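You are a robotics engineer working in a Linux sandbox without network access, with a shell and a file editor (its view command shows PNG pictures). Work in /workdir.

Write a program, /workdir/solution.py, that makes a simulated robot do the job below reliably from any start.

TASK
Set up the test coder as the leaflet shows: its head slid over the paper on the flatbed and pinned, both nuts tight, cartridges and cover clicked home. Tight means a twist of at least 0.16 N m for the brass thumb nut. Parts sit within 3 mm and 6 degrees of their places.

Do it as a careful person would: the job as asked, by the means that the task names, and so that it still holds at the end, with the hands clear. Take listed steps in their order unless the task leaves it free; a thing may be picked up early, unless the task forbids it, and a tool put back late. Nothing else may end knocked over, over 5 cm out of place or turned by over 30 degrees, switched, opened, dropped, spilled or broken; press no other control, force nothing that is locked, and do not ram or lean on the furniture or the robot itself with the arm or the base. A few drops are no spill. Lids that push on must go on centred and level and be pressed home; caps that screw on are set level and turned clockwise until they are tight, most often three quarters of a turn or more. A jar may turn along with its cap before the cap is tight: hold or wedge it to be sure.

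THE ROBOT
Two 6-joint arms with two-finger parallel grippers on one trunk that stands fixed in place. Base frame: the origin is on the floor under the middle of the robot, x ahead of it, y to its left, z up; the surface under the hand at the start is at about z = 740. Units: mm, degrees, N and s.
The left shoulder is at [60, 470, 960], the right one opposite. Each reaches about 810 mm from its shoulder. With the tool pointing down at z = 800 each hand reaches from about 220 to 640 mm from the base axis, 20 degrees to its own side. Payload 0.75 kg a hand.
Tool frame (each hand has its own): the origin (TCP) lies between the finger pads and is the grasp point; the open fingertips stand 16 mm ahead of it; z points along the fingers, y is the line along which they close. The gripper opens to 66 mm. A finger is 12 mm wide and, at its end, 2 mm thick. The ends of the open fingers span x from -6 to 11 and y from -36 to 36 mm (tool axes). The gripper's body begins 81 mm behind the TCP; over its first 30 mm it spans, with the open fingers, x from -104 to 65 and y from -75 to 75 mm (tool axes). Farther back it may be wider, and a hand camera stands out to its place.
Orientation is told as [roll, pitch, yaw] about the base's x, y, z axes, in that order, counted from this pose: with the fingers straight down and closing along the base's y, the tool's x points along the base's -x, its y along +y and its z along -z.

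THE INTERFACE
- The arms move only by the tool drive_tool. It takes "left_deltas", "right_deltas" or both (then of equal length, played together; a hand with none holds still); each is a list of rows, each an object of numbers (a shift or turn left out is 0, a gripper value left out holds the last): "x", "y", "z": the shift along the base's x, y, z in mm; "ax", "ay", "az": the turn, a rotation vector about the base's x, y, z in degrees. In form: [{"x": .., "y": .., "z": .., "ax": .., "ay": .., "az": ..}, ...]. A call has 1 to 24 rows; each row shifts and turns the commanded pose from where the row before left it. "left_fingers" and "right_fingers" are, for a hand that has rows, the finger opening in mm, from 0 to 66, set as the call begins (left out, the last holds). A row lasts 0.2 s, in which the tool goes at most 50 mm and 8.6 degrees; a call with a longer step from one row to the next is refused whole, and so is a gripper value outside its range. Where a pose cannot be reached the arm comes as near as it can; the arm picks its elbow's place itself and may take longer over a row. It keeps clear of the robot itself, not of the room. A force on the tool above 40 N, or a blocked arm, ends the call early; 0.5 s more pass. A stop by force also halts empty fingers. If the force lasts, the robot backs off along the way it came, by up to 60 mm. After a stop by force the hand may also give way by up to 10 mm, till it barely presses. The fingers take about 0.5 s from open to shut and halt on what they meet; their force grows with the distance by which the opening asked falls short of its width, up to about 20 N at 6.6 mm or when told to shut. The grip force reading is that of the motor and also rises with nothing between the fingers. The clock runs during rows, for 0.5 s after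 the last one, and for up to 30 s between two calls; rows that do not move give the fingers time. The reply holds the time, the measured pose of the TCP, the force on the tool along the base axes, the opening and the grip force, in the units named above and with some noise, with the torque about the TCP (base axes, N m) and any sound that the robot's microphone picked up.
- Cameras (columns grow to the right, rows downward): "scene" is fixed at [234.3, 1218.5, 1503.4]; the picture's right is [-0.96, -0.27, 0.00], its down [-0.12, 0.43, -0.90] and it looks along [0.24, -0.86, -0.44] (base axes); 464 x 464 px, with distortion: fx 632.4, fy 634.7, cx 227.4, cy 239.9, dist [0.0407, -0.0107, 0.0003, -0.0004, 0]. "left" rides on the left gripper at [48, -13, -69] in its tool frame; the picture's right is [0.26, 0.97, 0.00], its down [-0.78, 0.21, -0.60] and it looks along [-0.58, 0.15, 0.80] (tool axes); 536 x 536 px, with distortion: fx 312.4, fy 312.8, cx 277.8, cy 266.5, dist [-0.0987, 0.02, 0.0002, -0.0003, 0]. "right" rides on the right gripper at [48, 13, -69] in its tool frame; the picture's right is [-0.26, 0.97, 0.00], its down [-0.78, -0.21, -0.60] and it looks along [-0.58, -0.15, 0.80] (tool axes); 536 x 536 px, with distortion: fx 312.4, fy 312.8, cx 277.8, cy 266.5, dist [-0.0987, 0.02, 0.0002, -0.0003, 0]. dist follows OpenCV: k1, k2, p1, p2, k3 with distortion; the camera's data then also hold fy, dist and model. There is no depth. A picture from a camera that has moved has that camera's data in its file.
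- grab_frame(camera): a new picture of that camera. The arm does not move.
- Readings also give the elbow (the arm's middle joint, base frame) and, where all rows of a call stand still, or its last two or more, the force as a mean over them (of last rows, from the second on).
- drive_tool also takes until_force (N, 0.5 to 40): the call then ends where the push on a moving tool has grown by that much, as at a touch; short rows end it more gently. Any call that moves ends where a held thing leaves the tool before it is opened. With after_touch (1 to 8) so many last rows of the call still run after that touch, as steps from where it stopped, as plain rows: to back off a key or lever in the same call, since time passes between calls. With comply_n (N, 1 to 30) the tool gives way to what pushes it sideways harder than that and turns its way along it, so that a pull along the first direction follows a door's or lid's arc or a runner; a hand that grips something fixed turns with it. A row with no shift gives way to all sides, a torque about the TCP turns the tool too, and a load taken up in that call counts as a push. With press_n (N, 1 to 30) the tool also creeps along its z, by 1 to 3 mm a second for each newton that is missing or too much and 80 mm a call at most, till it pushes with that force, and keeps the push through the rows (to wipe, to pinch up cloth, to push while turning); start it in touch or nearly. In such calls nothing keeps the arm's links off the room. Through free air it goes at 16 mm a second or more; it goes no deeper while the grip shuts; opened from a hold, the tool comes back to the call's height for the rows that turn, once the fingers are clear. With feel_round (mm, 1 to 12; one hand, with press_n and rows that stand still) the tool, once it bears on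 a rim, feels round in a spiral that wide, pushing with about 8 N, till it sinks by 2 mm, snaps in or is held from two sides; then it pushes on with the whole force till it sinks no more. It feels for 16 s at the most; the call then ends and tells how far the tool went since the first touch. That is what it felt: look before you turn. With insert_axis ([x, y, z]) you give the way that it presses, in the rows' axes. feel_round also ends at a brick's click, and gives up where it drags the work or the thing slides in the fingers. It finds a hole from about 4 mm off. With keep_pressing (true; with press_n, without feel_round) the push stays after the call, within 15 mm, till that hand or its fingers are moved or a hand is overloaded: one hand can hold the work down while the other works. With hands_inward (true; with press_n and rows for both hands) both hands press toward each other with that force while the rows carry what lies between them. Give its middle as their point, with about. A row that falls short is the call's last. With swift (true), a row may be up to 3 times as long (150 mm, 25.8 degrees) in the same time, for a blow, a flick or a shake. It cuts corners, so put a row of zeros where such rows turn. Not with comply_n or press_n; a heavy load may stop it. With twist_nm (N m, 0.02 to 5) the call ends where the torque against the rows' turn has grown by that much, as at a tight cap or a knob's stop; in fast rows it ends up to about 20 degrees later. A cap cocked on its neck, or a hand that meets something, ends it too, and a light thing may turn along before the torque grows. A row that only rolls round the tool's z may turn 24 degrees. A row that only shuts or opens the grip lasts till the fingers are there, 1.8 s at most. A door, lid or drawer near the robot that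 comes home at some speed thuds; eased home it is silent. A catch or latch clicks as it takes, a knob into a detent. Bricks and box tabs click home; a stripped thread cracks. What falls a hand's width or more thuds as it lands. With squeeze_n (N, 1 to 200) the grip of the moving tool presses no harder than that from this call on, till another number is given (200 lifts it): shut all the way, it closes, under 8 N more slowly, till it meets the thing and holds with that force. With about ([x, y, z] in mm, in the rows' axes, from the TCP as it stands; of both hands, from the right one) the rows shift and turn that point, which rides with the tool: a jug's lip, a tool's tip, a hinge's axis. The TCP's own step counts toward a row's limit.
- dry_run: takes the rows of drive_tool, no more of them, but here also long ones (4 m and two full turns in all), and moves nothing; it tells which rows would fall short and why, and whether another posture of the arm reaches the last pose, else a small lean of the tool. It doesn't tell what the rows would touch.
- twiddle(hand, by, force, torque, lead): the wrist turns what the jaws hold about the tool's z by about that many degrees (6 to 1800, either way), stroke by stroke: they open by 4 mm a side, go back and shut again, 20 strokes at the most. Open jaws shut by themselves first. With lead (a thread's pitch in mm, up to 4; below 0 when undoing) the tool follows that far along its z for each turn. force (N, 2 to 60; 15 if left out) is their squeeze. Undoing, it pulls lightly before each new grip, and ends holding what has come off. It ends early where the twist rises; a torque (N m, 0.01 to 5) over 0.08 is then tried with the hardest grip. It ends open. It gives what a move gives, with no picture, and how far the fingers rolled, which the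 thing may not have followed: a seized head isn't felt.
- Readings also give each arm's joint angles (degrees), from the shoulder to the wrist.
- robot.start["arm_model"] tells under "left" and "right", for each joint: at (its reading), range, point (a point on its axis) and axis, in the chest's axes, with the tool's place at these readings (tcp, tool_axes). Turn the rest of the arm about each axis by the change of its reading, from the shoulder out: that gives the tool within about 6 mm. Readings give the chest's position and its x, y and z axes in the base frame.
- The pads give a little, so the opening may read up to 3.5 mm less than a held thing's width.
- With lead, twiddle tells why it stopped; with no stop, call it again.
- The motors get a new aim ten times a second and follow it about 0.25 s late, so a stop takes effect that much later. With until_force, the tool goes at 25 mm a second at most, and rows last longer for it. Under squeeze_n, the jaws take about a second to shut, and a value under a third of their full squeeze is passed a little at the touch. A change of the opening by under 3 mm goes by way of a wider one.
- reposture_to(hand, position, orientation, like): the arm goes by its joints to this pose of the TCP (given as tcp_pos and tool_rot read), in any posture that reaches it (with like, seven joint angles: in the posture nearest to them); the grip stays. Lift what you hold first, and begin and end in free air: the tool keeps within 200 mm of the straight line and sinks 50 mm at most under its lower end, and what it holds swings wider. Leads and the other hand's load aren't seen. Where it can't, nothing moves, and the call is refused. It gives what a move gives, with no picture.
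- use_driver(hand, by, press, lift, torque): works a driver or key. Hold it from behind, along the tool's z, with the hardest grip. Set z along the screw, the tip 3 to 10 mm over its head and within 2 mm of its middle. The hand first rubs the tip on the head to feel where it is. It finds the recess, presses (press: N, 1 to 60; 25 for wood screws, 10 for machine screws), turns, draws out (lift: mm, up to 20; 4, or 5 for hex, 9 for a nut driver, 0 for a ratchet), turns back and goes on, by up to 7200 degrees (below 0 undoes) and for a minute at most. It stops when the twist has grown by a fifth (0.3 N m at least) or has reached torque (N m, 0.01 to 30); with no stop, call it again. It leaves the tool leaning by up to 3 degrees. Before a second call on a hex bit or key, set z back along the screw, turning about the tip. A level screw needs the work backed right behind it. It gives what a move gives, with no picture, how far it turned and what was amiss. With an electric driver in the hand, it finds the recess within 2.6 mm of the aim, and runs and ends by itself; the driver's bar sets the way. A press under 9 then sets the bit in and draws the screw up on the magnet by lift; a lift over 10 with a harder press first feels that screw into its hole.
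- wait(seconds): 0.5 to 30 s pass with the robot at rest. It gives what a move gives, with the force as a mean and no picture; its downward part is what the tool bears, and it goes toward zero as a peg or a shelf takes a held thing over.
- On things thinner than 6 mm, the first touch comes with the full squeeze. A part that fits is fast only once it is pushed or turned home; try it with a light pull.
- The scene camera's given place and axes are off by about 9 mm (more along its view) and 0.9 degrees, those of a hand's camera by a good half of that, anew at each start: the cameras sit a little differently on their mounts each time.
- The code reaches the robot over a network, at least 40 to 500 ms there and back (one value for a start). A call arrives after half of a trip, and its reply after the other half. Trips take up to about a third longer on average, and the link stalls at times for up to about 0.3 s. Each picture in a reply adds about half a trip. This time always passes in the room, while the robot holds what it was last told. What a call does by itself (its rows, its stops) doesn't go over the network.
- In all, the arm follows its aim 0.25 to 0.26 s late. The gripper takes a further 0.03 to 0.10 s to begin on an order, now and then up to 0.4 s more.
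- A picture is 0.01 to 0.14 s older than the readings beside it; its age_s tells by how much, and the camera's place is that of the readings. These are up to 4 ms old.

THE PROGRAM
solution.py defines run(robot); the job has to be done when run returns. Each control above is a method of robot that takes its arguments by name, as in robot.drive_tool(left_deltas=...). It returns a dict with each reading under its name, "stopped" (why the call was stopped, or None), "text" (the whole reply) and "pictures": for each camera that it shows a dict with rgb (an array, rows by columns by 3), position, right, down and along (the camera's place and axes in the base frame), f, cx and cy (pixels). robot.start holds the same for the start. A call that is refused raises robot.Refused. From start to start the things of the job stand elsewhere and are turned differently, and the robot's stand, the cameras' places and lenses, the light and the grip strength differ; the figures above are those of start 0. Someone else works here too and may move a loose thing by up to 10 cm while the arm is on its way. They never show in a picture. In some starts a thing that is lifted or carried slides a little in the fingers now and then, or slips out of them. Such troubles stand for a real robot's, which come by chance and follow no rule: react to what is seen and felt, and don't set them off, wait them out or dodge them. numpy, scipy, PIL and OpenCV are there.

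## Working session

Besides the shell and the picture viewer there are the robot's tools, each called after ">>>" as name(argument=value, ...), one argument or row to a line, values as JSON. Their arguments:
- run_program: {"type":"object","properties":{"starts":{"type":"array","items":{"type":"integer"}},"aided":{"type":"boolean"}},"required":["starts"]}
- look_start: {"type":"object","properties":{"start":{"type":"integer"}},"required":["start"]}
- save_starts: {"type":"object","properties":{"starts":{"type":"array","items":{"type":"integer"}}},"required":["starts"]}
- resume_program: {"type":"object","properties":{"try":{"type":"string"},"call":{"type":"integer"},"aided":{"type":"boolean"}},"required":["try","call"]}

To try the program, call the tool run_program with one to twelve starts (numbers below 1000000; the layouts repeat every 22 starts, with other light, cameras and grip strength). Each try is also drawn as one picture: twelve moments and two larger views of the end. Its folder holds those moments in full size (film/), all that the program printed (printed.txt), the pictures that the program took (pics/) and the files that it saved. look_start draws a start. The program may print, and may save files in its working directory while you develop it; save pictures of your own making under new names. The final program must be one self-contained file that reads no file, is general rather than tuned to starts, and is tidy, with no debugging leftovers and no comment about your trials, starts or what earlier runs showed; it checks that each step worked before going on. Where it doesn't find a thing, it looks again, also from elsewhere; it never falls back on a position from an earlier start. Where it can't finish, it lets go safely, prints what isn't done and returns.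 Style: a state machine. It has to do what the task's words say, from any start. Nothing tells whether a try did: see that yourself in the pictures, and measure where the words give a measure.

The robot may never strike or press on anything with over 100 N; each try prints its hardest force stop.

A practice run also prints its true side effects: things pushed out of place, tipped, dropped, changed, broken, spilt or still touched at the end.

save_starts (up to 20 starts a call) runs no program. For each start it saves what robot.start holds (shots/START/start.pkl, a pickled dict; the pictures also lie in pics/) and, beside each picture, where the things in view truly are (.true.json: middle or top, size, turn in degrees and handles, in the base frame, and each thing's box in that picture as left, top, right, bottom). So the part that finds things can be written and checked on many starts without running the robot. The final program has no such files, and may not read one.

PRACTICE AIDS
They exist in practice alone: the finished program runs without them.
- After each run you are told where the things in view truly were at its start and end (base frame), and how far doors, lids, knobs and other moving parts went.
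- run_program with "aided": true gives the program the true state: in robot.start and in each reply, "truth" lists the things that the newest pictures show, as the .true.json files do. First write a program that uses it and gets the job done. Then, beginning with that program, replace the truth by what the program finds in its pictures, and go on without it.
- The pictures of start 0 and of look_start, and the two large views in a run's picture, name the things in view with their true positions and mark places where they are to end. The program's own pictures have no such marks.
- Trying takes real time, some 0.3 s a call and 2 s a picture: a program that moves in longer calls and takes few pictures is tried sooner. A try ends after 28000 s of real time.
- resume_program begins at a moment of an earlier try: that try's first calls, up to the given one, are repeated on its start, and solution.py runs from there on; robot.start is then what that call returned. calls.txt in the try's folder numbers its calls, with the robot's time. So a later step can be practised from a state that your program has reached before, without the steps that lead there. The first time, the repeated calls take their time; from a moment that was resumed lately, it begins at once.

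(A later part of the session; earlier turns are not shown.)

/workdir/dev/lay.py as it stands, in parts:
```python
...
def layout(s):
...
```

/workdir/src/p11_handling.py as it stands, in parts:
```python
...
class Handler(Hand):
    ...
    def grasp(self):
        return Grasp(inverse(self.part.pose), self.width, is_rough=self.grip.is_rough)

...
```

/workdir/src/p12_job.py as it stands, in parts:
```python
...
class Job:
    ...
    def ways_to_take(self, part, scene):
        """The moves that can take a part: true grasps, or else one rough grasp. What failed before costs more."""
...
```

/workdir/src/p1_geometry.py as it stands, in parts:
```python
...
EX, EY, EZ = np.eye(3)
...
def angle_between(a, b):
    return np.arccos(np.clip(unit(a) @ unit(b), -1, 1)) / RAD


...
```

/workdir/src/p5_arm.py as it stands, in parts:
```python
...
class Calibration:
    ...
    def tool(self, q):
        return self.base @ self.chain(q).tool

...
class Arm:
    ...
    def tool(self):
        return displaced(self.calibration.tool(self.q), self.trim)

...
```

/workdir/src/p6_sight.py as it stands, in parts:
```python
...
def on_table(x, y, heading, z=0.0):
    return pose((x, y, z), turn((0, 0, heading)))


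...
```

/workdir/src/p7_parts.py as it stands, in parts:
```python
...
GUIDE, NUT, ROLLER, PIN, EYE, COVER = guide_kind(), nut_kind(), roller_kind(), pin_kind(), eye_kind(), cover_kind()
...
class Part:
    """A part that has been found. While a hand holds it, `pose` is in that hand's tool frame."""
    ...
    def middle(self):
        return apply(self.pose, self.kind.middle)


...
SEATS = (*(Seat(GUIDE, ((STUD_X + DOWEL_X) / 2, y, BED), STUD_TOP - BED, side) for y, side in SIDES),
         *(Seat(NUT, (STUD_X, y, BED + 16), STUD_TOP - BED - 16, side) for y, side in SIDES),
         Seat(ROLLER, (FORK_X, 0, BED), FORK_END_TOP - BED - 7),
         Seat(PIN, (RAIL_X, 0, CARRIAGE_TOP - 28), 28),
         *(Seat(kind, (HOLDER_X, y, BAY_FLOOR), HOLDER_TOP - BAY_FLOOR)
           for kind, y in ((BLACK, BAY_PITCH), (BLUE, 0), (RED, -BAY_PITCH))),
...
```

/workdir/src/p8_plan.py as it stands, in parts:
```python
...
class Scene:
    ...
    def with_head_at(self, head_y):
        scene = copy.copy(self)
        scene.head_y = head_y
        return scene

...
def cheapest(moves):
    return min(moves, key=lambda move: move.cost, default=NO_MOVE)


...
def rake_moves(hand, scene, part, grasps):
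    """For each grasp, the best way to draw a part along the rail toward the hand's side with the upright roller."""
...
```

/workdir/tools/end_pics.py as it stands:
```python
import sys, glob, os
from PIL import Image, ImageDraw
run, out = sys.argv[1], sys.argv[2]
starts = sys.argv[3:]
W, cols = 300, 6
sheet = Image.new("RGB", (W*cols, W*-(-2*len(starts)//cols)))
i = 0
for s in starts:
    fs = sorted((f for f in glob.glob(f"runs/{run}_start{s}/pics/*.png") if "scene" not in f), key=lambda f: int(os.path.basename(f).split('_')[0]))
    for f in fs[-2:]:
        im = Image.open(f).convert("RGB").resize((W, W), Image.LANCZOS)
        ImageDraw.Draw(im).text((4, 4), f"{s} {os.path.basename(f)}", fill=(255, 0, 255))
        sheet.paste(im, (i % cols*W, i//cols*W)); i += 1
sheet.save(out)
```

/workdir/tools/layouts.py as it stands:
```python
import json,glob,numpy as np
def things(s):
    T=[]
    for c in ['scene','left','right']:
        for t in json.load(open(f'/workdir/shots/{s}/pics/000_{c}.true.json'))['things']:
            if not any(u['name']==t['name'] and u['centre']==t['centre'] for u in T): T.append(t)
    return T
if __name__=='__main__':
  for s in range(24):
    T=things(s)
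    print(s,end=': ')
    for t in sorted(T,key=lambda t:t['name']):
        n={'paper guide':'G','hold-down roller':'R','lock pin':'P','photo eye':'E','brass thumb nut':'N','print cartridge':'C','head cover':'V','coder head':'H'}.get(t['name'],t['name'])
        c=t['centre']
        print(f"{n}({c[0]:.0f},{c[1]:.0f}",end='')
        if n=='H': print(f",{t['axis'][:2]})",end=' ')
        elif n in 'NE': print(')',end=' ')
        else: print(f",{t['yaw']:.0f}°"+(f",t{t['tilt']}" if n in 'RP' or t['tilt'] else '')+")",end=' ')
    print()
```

```bash
cd /workdir; ls runs/049_start1060/pics/*.png | xargs -n1 basename | tr '\n' ' ' | sed 's/.png//g; s/_left/L/g; s/_right/R/g'; echo; head -c 600 runs/049_start1063/calls.txt; grep -n -i "stop\|force" runs/049_start1063/calls.txt | grep -v twist | head -5 | cut -c1-250; cat tools/some_pics.py; python3 tools/end_pics.py 049 /tmp/e.png 1057 1058 1059 1061 1062 1063 1064 1065 1066
```

```text
000L 000R 000_scene 004L 007L 011L 014L 016L 019L 021L 025R 028R 030R 033R 035R 038R 040R 043R 050R 052R 056R 058R 069R 073R 080R 082R 086R 088R 100R 102R 108R 110R 114R 117R 131R 140R 149R 159R 169R 179R 189R 202R 206R 209R 211R 216R 222R 224R 226R 229R 236R 238R 241R 249R 254R 256R 260R 263R 276R 284R 293R 301R 310R 321R 330R 346L 353L 357R 362R 364R 366R 373L 381L 383L 386L 402L 408L 410L 415R 420R 422R 426R 428R 438R 440R 450R 452R 458R 461R 464R 466R 476R 480L 483L 494L 496L 499L 501L 
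1 8.5 s drive_tool
2 12.4 s drive_tool
3 12.5 s grab_frame
4 15.6 s drive_tool
5 15.7 s grab_frame
6 19.1 s drive_tool
7 19.3 s grab_frame
8 25.9 s drive_tool
9 26.0 s grab_frame
10 30.9 s drive_tool
11 31.0 s grab_frame
12 34.5 s drive_tool
13 34.6 s grab_frame
14 36.1 s drive_tool
15 36.2 s grab_frame
16 41.6 s drive_tool
17 45.4 s drive_tool
18 45.5 s grab_frame
19 53.8 s drive_tool
20 53.9 s grab_frame
21 57.5 s drive_tool
22 57.6 s grab_frame
23 60.8 s drive_tool
24 60.9 s grab_frame
25 64.2 s drive_tool
26 64.3 s grab_frame
27 66.4 s drive_tool
28 66.5 s grab_frame
29 68.0 s drive_tool
3import sys, glob, os
from PIL import Image, ImageDraw
folder, out, cols = sys.argv[1], sys.argv[2], int(sys.argv[3])
nums = sys.argv[4:]
W = int(os.environ.get("W", 400))
rows = -(-len(nums) // cols)
sheet = Image.new("RGB", (W*cols, W*rows))
for i, n in enumerate(nums):
    f = glob.glob(f"{folder}/pics/{int(n):03d}_*.png")[0]
    im = Image.open(f).convert("RGB").resize((W, W))
    ImageDraw.Draw(im).text((4, 4), os.path.basename(f), fill=(255, 0, 255))
    sheet.paste(im, ((i % cols)*W, (i // cols)*W))
sheet.save(out)
```

View /tmp/e.png

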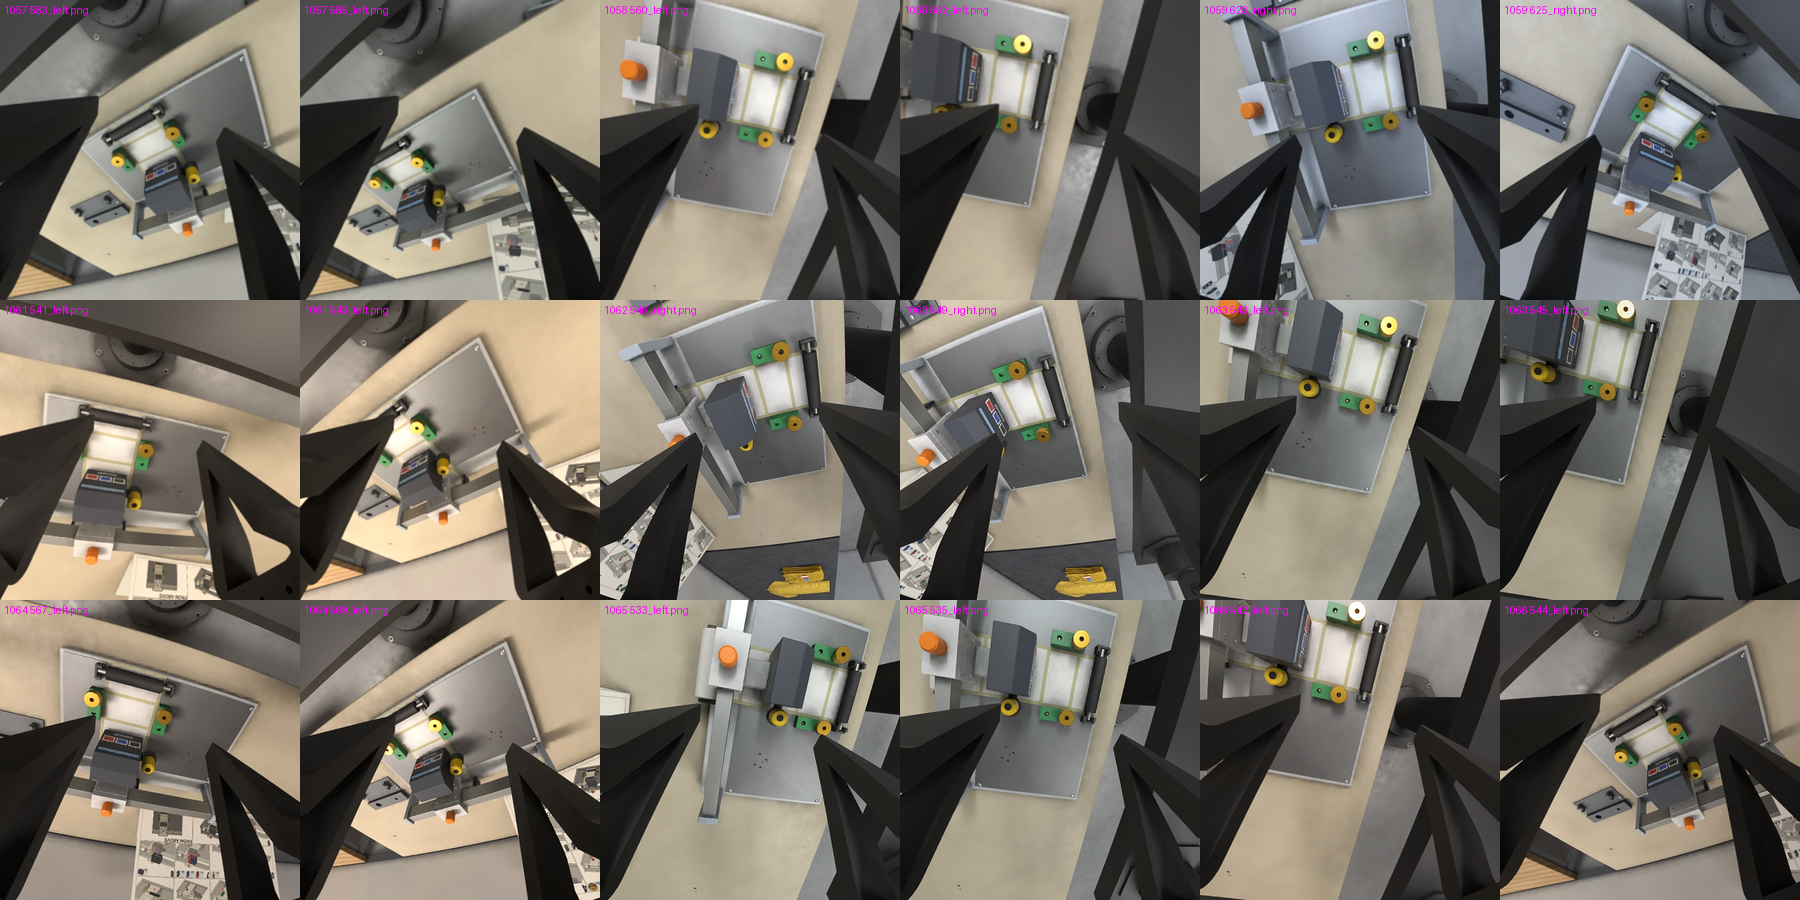

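```bash
cd /workdir; W=400 python3 tools/some_pics.py runs/049_start1060 /tmp/f.png 4 381 386 402 408 410 415 480 494
```

```text
(no output)
```

View /tmp/f.png

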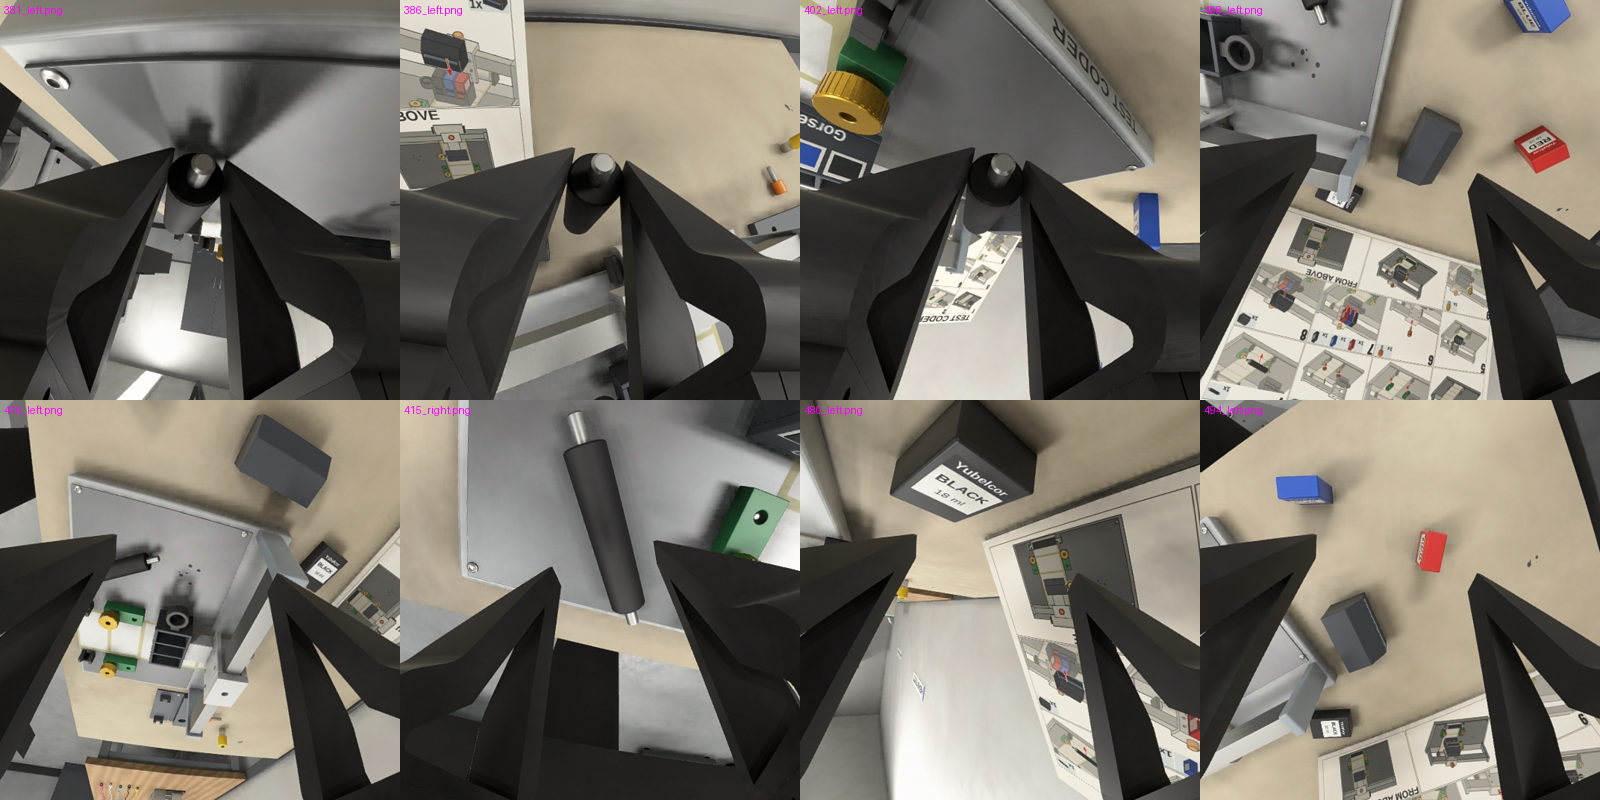

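```bash
cd /workdir; cat tools/t_rake3.py; cat tools/fake.py | head -50; grep -h "RAKED\|RAKE cost\|STRANDED\|found \|FETCH black" runs/047_start2*/say.txt | cut -c1-125; grep -n "def glide" -A42 src/p10_hand.py src/p5_arm.py | cut -d- -f3- | cut -c1-150
```

```text
import sys; sys.path.insert(0,'/workdir/dev')
from lay import *
np.set_printoptions(precision=1,suppress=True,linewidth=200)
sc,hands,M=layout(4)
p=min(sc.parts,key=lambda p:np.linalg.norm(p.middle[:2]-(191,119)))
sc.parts=[x for x in sc.parts if x.kind not in (GUIDE,NUT,ROLLER)]
for s in SEATS[:4]:
    x=Part(s.kind,s.pose); x.seat=s; sc.parts.append(x)
h=hands[0]
pts,spr,needs=hand_points(h.name,FINE)
for hy in (145.3,55,45,35):
    s2=sc.with_head_at(hy); ob=s2.obstacles(p)
    ms=[m for m in rake_moves(h,s2,p,ROLLER.grasps) if m.cost<np.inf]
    print('head',hy,'moves',len(ms))
    for m in sorted(ms,key=lambda m:m.cost)[:6]:
        tools=np.array([shifted(m.tool,d*m.way) for d in range(0,81,10)])
        q=h.calibration.joints(tools)
        rooms=ob.room(h,q,22,None,FINE)
        k=rooms.argmin(); X=apply(tools[k],pts+22*spr); g=ob.gaps(X)-needs; j=g.argmin()
        print('   cost %.1f'%m.cost,'alpha %.0f'%angle_between(m.grasp.pose[:3,2],-EY),'q',q[0],'axle',m.place[:3,1]*100,'rooms',rooms.round(0),'at',pts[j],X[j])
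# crude stand-in robot: ideal kinematics, repeats the start picture. Only for catching slips in the code.
import os; os.environ['OPENBLAS_NUM_THREADS']='1'
import sys,pickle,runpy,numpy as np
from scipy.spatial.transform import Rotation
S=runpy.run_path('/workdir/solution.py'); g=type('g',(),S)
class Fake:
    Refused=RuntimeError
    def __init__(s,n):
        s.start=pickle.load(open(f'/workdir/shots/{n}/start.pkl','rb')); s.r=dict(s.start)
        s.aim={}
        for h,side in(('left',-1),('right',1)):
            q=np.delete(s.start[h+'_joint angles'],2); s.aim[h]=g.Chain(q-g.Chain(q,side).sag(),side).tool
    def tool(s,h):
        side=1 if h=='right' else -1; q=g.solve(s.aim[h],side); q=q+g.Chain(q,side).sag(); return q,g.Chain(q,side).tool
    def drive_tool(s,**k):
        for h in s.aim:
            rows=k.get(h+'_deltas',[]); assert len(rows)<=24
            for r in rows:
                d=np.array([r.get(a,0) for a in('x','y','z','ax','ay','az')]); assert np.linalg.norm(d[:3])<=50 and np.linalg.norm(d[3:])<=8.6
                s.aim[h]=g.displaced(s.aim[h],d)
            q,T=s.tool(h); s.r[h+'_tcp_pos']=T[:3,3]; s.r[h+'_tool_rot']=Rotation.from_matrix(T[:3,:3]@g.FINGERS_DOWN).as_euler('xyz',degrees=True); s.r[h+'_joint angles']=np.insert(q,2,0)
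            if h+'_fingers' in k: s.r[h+'_gripper_width']=k[h+'_fingers']
        s.r['stopped']=None; s.r['pictures']={}; return dict(s.r)
    def grab_frame(s,camera):
        p=dict(s.start['pictures'][camera]); T=s.tool(camera)[1]@g.MOUNTS[camera]
        p.update(position=T[:3,3],right=T[:3,0],down=T[:3,1],along=T[:3,2]); return dict(pictures={camera:p})
os.chdir('/tmp'); g.run(Fake(int(sys.argv[1])))
[86] found [('thumb nut', array([-133.5, -493.6,    8.7]), np.float64(0.9999999811255541))]
[259] STRANDED ('black cartridge', array([192.1, 119. ,  30. ]))
[270] STRANDED ('black cartridge', array([192.1, 119. ,  30. ]))
[298] RAKE cost 5.4 q [  42.8   64.4   36.4  -21.4   32.3 -155.8] axle [-8.7  4.3 99.5]
[302]   RAKED 0 68.0 [-2.2  0.8 62.6] [-11.3  11.   -1.4]
[303]   RAKED 0 15 [ 0.5  1.6 14.6] [ 1.2 -2.3  2.2]
[304]   RAKED 0 0 [0.1 0.3 0.6] [ 1.  -1.6  1.2]
[305]   RAKED 0 0 [-0.9 -0.6 -4.1] [ 11.3 -12.4  -3.9]
[306]   RAKED 9.6 0 [-1.9  8.2 -5.1] [ 12.9 -13.7  -5.6]
[307]   RAKED 24.0 0 [-0.4 24.1 -2.7] [ 10.9 -11.3  -4.9]
[308]   RAKED 40.0 0 [-1.  38.9  0.2] [ 10.7 -10.5  -4.3]
[309]   RAKED 60.0 0 [-0.1 59.4  1. ] [10.5 -9.3 -5.1]
[310]   RAKED 80.0 0 [-0.4 80.   0.3] [ 9.8 -8.3 -5.2]
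[324] found [('black cartridge', array([207.8, 181.2,  29.9]), np.float64(0.9999983610657763))]
[324] STRANDED None
[386] FETCH black cartridge left cost 14.8 4.8 rough width 20.0 lean 41 [207.8 181.2  29.9] [  1.3  -8.  -40.4   5.4   0.6  3
[402] FETCH black cartridge right cost 1.0 0.1 direct width 20 lean 7 [-76.7 137.3  52.9] 
[259] STRANDED ('black cartridge', array([192.4, 119.3,  29.9]))
[270] STRANDED ('black cartridge', array([192.4, 119.3,  29.9]))
[297] RAKE cost 6.0 q [  43.3   66.3   34.1  -28.3   31.2 -144.8] axle [ 0.   4.4 99.9]
[301]   RAKED 0 68.0 [-4.   0.  59.7] [-10.2  10.3  -0.1]
[302]   RAKED 0 15 [-0.4  2.9  8.5] [ 3.8 -4.   0.6]
[303]   RAKED 0 0 [ 0.9 -1.7  5.3] [ 1.9 -1.3  2.2]
[304]   RAKED 0 0 [ 0.1  0.5 -2.1] [ 11.3 -10.9  -3.8]
[305]   RAKED 9.6 0 [-1.5  8.6 -5.2] [ 11.9 -12.9  -5.5]
[306]   RAKED 24.0 0 [-1.2 23.5 -1.4] [ 11.1 -11.3  -5.4]
[307]   RAKED 40.0 0 [-1.2 39.7  0.6] [ 7.9 -8.4 -4.9]
[308]   RAKED 60.0 0 [ 0.9 60.6 -0.1] [ 9.6 -8.8 -5.6]
[309]   RAKED 80.0 0 [ 0.  79.4  0. ] [ 8.8 -8.4 -7.1]
[323] found [('black cartridge', array([198. , 187.8,  30. ]), np.float64(0.9999993601096259))]
[323] STRANDED None
[384] FETCH black cartridge left cost 15.1 5.1 rough width 20.0 lean 31 [198.  187.8  30. ] [ 2.1 13.  28.8 -3.7  1.6 35.6 -0
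[403] FETCH black cartridge right cost 1.0 0.1 direct width 40 lean 7 [-75.7 139.9  52.9] 
[262] STRANDED ('black cartridge', array([192. , 119.1,  29.8]))
[274] STRANDED ('black cartridge', array([192. , 119.1,  29.8]))
[302] RAKE cost 5.3 q [  42.9   64.1   36.7  -21.5   32.2 -155.8] axle [-8.7  4.3 99.5]
[306]   RAKED 0 68.0 [-2.9 -0.  61.5] [-11.6  10.6  -1. ]
[307]   RAKED 0 15 [-0.7  1.6 10.7] [ 1.3 -1.7  1.4]
[308]   RAKED 0 0 [0.3 1.1 0.7] [-0.4 -0.1  1.7]
[309]   RAKED 0 0 [ 0.6  0.6 -3.3] [ 12.  -10.4  -3.6]
[310]   RAKED 9.6 0 [-1.3  8.8 -3.5] [ 12.6 -13.8  -5. ]
[311]   RAKED 24.0 0 [-0.9 22.2 -2. ] [ 13.1 -11.2  -5.1]
[312]   RAKED 40.0 0 [-0.5 39.7  1.2] [ 8.5 -8.9 -5.4]
[313]   RAKED 60.0 0 [ 0.2 61.2 -0. ] [ 11.1 -10.4  -4.3]
[314]   RAKED 80.0 0 [-0.9 79.6  0.4] [10.2 -8.6 -4.7]
[327] found [('black cartridge', array([206. , 180.9,  29.9]), np.float64(0.9999998548717782))]
[327] STRANDED None
[386] FETCH black cartridge left cost 15.1 5.1 rough width 20.0 lean 41 [206.  180.9  29.9] [ -4.   -8.  -40.5   7.4   1.8  3
[402] FETCH black cartridge right cost 1.0 0.1 direct width 40 lean 7 [-75.7 138.7  52.9] 
[260] STRANDED ('black cartridge', array([192.1, 119.1,  29.8]))
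[271] STRANDED ('black cartridge', array([192.1, 119.1,  29.8]))
[299] RAKE cost 5.4 q [  42.9   64.2   37.   -21.4   31.9 -155.8] axle [-8.7  4.3 99.5]
[303]   RAKED 0 68.0 [-1.   2.  58.3] [ 14.7 -13.7  -2.2]
[304]   RAKED 0 15 [ 0.7 -0.9 20.8] [ 0.9 -0.7  2. ]
[305]   RAKED 0 0 [ 0.3 -1.2  2.2] [ 1.8 -0.8  1. ]
[306]   RAKED 0 0 [ 1.3 -1.3  2.5] [-5.6  6.   0.3]
[307]   RAKED 9.6 0 [-4.4  9.1 -9. ] [ 11.9 -12.   -5.4]
[308]   RAKED 24.0 0 [-1.5 26.2 -2.9] [ 11.6 -12.6  -5.2]
[309]   RAKED 40.0 0 [-0.5 40.5 -0.8] [ 11.4 -10.7  -5.3]
[310]   RAKED 60.0 0 [-0.7 59.3  0.2] [ 9.5 -9.2 -5.5]
[311]   RAKED 80.0 0 [ 0.4 81.4  0.4] [ 9.5 -9.2 -5.2]
[324] found [('black cartridge', array([210.1, 185.1,  29.9]), np.float64(0.9999997200392916))]
[324] STRANDED None
[381] FETCH black cartridge left cost 14.3 4.3 rough width 20.0 lean 41 [210.1 185.1  29.9] [  2.9  -6.7 -40.1   4.9   1.2  3
[399] FETCH black cartridge right cost 1.0 0.1 direct width 20 lean 7 [-75.9 140.8  52.9] 
src/p5_arm.py:271:    def glide(self, goal, step=12.0, free=True, rest=1, fingers=None):
        """Goes straight to a pose."""
        path = self.line_to(goal, step)
        return len(path) > 0 and self.follow(path, free, rest, fingers=fingers)

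    def rub(self, point, shifts, forces):
        """Shifts a point that rides with the tool while it bears down with these forces.

        The wrist alone moves it sideways, since a turn of the shoulder or the elbow would upset the force.
        """
        chain, base = self.calibration.chain(self.q), self.calibration.base[:3, :3]
        slopes = np.c_[np.cross(chain.axes, apply(chain.tool, point) - chain.pivots) @ base.T * RAD, chain.axes[:, 2]]
        slopes *= np.array([0, 1, 0, 1, 1, 1])[:, None]
        path = self.q + shifts @ np.linalg.solve(slopes @ slopes.T + 0.05 * np.eye(6), slopes[:, :3]).T
        path[:, 1] = np.maximum.accumulate(np.maximum(path[:, 1], self.q[1] + 0.03))
        return self.follow(path, False, 1, np.outer(np.broadcast_to(forces, len(path)), -EZ))

    def ease(self):
        """Takes the load off the hand: the aim goes to the middle of each joint's play."""
        self.ways = np.zeros(6)
        self.send([Chain(self.q - Chain(self.q, self.side).sag(), self.side).tool])

    def roll(self, angle, step=ROW_ROLL, fingers=None, **options):
        """Turns the hand about its own axis, once the fingers have gone to their opening."""
        aims = [self.aim @ spin(share * angle) for share in np.linspace(0, 1, int(abs(angle) / step) + 2)[1:]]
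        return self.send([self.aim] * (0 if fingers is None else 4) + aims, fingers, ROW_ROLL + 1, **options)

    def miss(self, goal, point=TIP):
        """How far a point that rides with the tool lies from where it would at the goal."""
        return apply(self.tool, point) - apply(goal, point)

    def settle(self, goal, tolerance=0.5, point=TIP, tries=4):
        """Corrects until the point lies within the tolerance of where it would at the goal."""
        for _ in range(tries):
            if np.linalg.norm(self.miss(goal, point) * (1, 1, 0.5)) < tolerance or not self.glide(goal, 4.0):
                break
        return np.linalg.norm(self.miss(goal, point) * (1, 1, 0.5)) < 2 * tolerance

    def set_fingers(self, opening, **options):
        self.send([self.aim] * 2, opening, **options)
```

```bash
cd /workdir; cat dev/lay.py | head -40; grep -n "def rough_move" -B42 -A42 src/p8_plan.py | cut -d- -f2- | cut -c1-150; grep -h "found \|FETCH black\|STRANDED" runs/046_start2138/say.txt | cut -c1-170
```

```text
from data import *
from layouts import things
LF=[(285,337,-7.5),(243,307,-18),(285,283,6),(249,380,-4.5),(288,313,-6),(294,313,-10.5),(321,307,0),(303,390,-9),(237,294,6),(312,277,-6),(315,284,-3),(252,377,4.5),(276,397,-19.5),(273,360,-18),(243,386,-1.5),(186,390,1.5),(243,404,6),(276,353,-16.5),(267,360,-9),(255,263,0),(195,297,-1.5),(255,374,1.5)]
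EXTRA={16:[('paper guide',248,212,-2)],18:[('lock pin',668,297,-37)]}
def layout(s):
    T=things(s)+[dict(name=n,centre=[x,y,750],yaw=a) for n,x,y,a in EXTRA.get(s,[])]; H=[t for t in T if t['name']=='coder head'][0]['centre']; M=np.array([H[0]-74,H[1]-147,740.])
    sc=Scene(); sc.leaflet=on_table(*LF[s%22]); sc.parts=[p for p in (from_truth({**t,'p':t['centre']-M}) for t in T) if p]; sc.table=np.array([[-165,325],[-550,650.]])
    for p,k in zip([p for p in sc.parts if p.kind is BLUE],np.roll([BLACK,BLUE,RED],s)): p.kind=k
    rb=type('r',(),dict(Refused=KeyError,start=pickle.load(open(f'/workdir/shots/{s}/start.pkl','rb'))))
    hands=[Hand(rb,h,sc) for h in('left','right')]
    for h in hands: h.calibration.place(pose(-M))
    return sc,hands,M
    result[index] = costs[index] + 2 * np.exp(-room / 2) + 0.3 * np.exp(-room / 10)
    return result


class Move:
    """A tool pose at which a hand takes or leaves a part, and the way from there to free air."""

    def __init__(self, cost, hand=None, tool=None, way=None, opening=None, grasp=None, place=None):
        self.cost, self.hand, self.tool, self.way = cost, hand, tool, way
        self.opening, self.grasp, self.place = opening, grasp, place


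NO_MOVE = Move(np.inf)


def cheapest(moves):
    return min(moves, key=lambda move: move.cost, default=NO_MOVE)


def pick_moves(hand, obstacles, kind, T, grasps):
    """For each grasp, the best way to take a part that lies at T."""
    best = [NO_MOVE] * len(grasps)
    places = T @ kind.twins
    tools = places @ np.array([grasp.pose for grasp in grasps])[:, None]
    widths = np.array([grasp.width for grasp in grasps])
    usable = (np.abs(tools[..., 2, 1]) < kind.level_grip) & (tools[..., 2, 2] < -0.2)
    for width, (spare, price), upward in itertools.product(set(widths), SPARE_OPENINGS, (False, True)):
        opening, least = min(width + spare, OPEN), price + 0.2 * upward + max(0, width + 12 - OPEN) / 3
        wanting = np.array([move.cost > least + grasp.cost + 1.0 for move, grasp in zip(best, grasps)])
        rows, columns = np.nonzero(usable & (wanting & (widths == width))[:, None])
        if len(rows):
            chosen = tools[rows, columns]
            ways = HOVER * (np.tile(EZ, (len(rows), 1)) if upward else -chosen[:, :3, 2])
            costs = least + way_costs(hand, obstacles, chosen, opening, ways)
            for k in np.flatnonzero(np.isfinite(costs)):
                grasp = grasps[rows[k]]
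                if costs[k] + grasp.cost < best[rows[k]].cost:
                    best[rows[k]] = Move(costs[k] + grasp.cost, hand, chosen[k], ways[k], opening, grasp,
                                         places[columns[k]])
    return best


202:def rough_move(hand, obstacles, part, seed):
    """The best way to take a part askew, or off the middle of the fingers, so that it comes to them as they shut.

    A trial is a row of: slew and tilt of the closing axis, lean, offset along that axis, how much
    less deep the fingers go, their spare opening, and the slopes of the way out along x and y.
    """
    low, high = np.array([(-36, -28, -75, -21, 0, 6, -1.2, -1.2), (36, 28, 75, 21, 4, 44, 1.2, 1.2)])
    grips = np.array([(*apply(T, point), np.arctan2(*(T[1::-1, :3] @ axis)) / RAD + flip, width, cost)
                      for T in part.pose @ part.kind.twins for point, axis, width, cost in part.kind.grips
                      for flip in (90, -90) if abs(T[2, :3] @ axis) < 0.14])
    if not len(grips):
        return NO_MOVE
    with_part = Obstacles(obstacles.shapes + [part.shape])

    def poses(grip, trial):
        heading = about(2, grip[:, 3] + trial[:, 0])
        tools = np.tile(np.eye(4), (len(trial), 1, 1))
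        tools[:, :3, :3] = heading @ about(0, trial[:, 1]) @ about(1, trial[:, 2]) @ FINGERS_DOWN
        pinch = grip[:, :3] + trial[:, 3:4] * heading[:, :, 1]
        tools[:, :3, 3] = pinch - (tools[:, :3, :3] @ (PINCH + np.outer(trial[:, 4], EZ))[:, :, None])[:, :, 0]
        ways = HOVER * unit(np.c_[trial[:, 6:], np.ones(len(trial))])
        return tools, ways, np.minimum(grip[:, 4] + trial[:, 5], OPEN), pinch

    def costs(grip, trial, shares, pitch):
        tools, ways, openings, _ = poses(grip, trial)
        stops = np.array([tools] * len(shares))
        stops[..., :3, 3] += np.multiply.outer(shares, ways)
        total = np.max([reach_costs(hand, each) for each in stops], 0) / 2
        total[openings < grip[:, 4] + 2 * np.abs(trial[:, 3]) + 4] = np.inf
        index = np.flatnonzero(np.isfinite(total))
        for some in np.array_split(index, len(index) // 500 + 1) if len(index) else ():
            postures, widths = hand.calibration.joints(stops[:, some]), grip[some, 4]
            room = np.min([with_part.room(hand, q, openings[some], None, pitch) for q in postures]
                          + [obstacles.room(hand, postures[0], each) for each in (widths, (widths + openings[some]) / 2)], 0)
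            total[some] += 4 * np.exp(-np.maximum(room, -1) / 2) + 6 * np.maximum(0, -1 - room)
        rise = trial[:, 3] * np.sin(trial[:, 1] * RAD)
        flaws = np.c_[trial[:, :2], trial[:, 3:5], rise, trial[:, 6:]] / (20, 14, 12, 3.5, 2.5, 1.5, 1.5)
        return total + grip[:, 5] + np.square(flaws).sum(1)

    chance = np.random.default_rng(seed)
    grip, trial = grips[chance.integers(len(grips), size=60000)], chance.uniform(low, high, (60000, 8))
    trial[:, 6:] = 0
    cost = costs(grip, trial, (0,), COARSE)
[264] STRANDED ('black cartridge', array([192. , 119.3,  30. ]))
[279] STRANDED ('black cartridge', array([192. , 119.3,  30. ]))
[332] found [('black cartridge', array([206.2, 198.6,   9.8]), np.float64(0.0003901463425283302))]
[332] STRANDED ('black cartridge', array([206.2, 198.6,   9.8]))
[367] found [('black cartridge', array([207.2, 261.3,   9.8]), np.float64(0.00016461033999423075))]
[367] STRANDED None
[425] FETCH black cartridge left cost 15.4 5.4 rough width 40.0 lean 45 [207.2 261.3   9.8] [22.  -2.  44.7  1.4  4.  18.9 -0.   0.4]
[443] FETCH black cartridge right cost 6.9 3.4 direct width 40 lean 45 [-23.  190.5  32.8] 
[446] FETCH black cartridge right cost 6.8 3.4 direct width 40 lean 45 [-15.4 191.5  32.9] 
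```

```bash
cd /workdir; cat > tools/t_rake4.py <<'EOF'
import sys; sys.path.insert(0,'/workdir/dev')
from lay import *
from multiprocessing import Pool
sc,hands,M=layout(4)
p=min(sc.parts,key=lambda p:np.linalg.norm(p.middle[:2]-(191,119)))
sc.parts=[x for x in sc.parts if x.kind not in (GUIDE,NUT,ROLLER)]
for s in SEATS[:4]:
    x=Part(s.kind,s.pose); x.seat=s; sc.parts.append(x)
sc.head_y=45
J=Job.__new__(Job); J.hands=hands; J.tried=[]
def work(a):
    st,x,y,hd=a
    p.pose=on_table(x,y,hd)@p.kind.stances[st]
    m=cheapest(J.ways_to_take(p,sc.with_head_at(0)))
    r=min(cheapest(rake_moves(h,sc,p,ROLLER.grasps)).cost for h in hands)
    return '%s take %.1f %s w %s lean %.0f %s | rake %.1f'%(a,m.cost,m.grasp and m.grasp.is_rough,m.grasp and m.grasp.width,angle_between(m.tool[:3,2],-EZ) if m.grasp else 0,getattr(m,'trial',''),r)
A=[(1,x,y,hd) for x,y in ((190,195),(205,200),(215,205),(195,210),(207,260),(215,275)) for hd in (-27,-8,15)]+[(0,207,181,-35),(0,215,245,-50)]
print('\n'.join(Pool(2).map(work,A)))
EOF
time python3 tools/t_rake4.py; W=536 python3 tools/some_pics.py runs/049_start1060 /tmp/f.png 3 410 483 496
```

```text
(1, 190, 195, -27) take inf None w None lean 0  | rake 2.5
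(1, 190, 195, -8) take inf None w None lean 0  | rake 2.5
(1, 190, 195, 15) take inf None w None lean 0  | rake 2.5
(1, 205, 200, -27) take inf None w None lean 0  | rake 2.4
(1, 205, 200, -8) take inf None w None lean 0  | rake 2.3
(1, 205, 200, 15) take inf None w None lean 0  | rake 2.4
(1, 215, 205, -27) take inf None w None lean 0  | rake 2.5
(1, 215, 205, -8) take inf None w None lean 0  | rake 2.4
(1, 215, 205, 15) take inf None w None lean 0  | rake 2.4
(1, 195, 210, -27) take inf None w None lean 0  | rake 2.2
(1, 195, 210, -8) take 28.6 True w 40.0 lean 50 [21.7 -8.1 49.3 -0.   4.  11.7  0.4  0.8] | rake 2.2
(1, 195, 210, 15) take 22.7 True w 40.0 lean 54 [ -0.4   9.5 -53.   -0.2   3.5   6.8   0.2   0.2] | rake 2.2
(1, 207, 260, -27) take 12.2 True w 40.0 lean 37 [35.7 -8.6 36.1 -4.1  3.8 19.3 -0.1 -0.3] | rake 1.8
(1, 207, 260, -8) take 6.5 True w 40.0 lean 39 [ 29.3   1.5 -38.9   5.4   2.   26.6  -0.2   0.1] | rake 1.7
(1, 207, 260, 15) take 3.0 True w 40.0 lean 35 [15.9  0.1 35.2  3.3  2.1 27.5  0.1  0. ] | rake 1.8
(1, 215, 275, -27) take 12.5 True w 40.0 lean 38 [36.  -7.8 37.4 -1.1  3.9 29.   0.   0.3] | rake 1.8
(1, 215, 275, -8) take 6.1 True w 40.0 lean 44 [ 27.8   1.4 -44.4   3.9   3.2  35.3  -0.1  -0.1] | rake 1.7
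(1, 215, 275, 15) take 3.0 True w 40.0 lean 39 [13.3  0.1 38.5  2.5  2.2 43.4 -0.   0.2] | rake 1.8
(0, 207, 181, -35) take 4.4 True w 20.0 lean 39 [ -3.7 -11.  -38.    9.5   0.9  35.    0.    0. ] | rake 2.6
(0, 215, 245, -50) take 1.8 False w 20 lean 38  | rake 1.8
real	1m41.798s
user	3m3.706s
sys	0m9.710s
```

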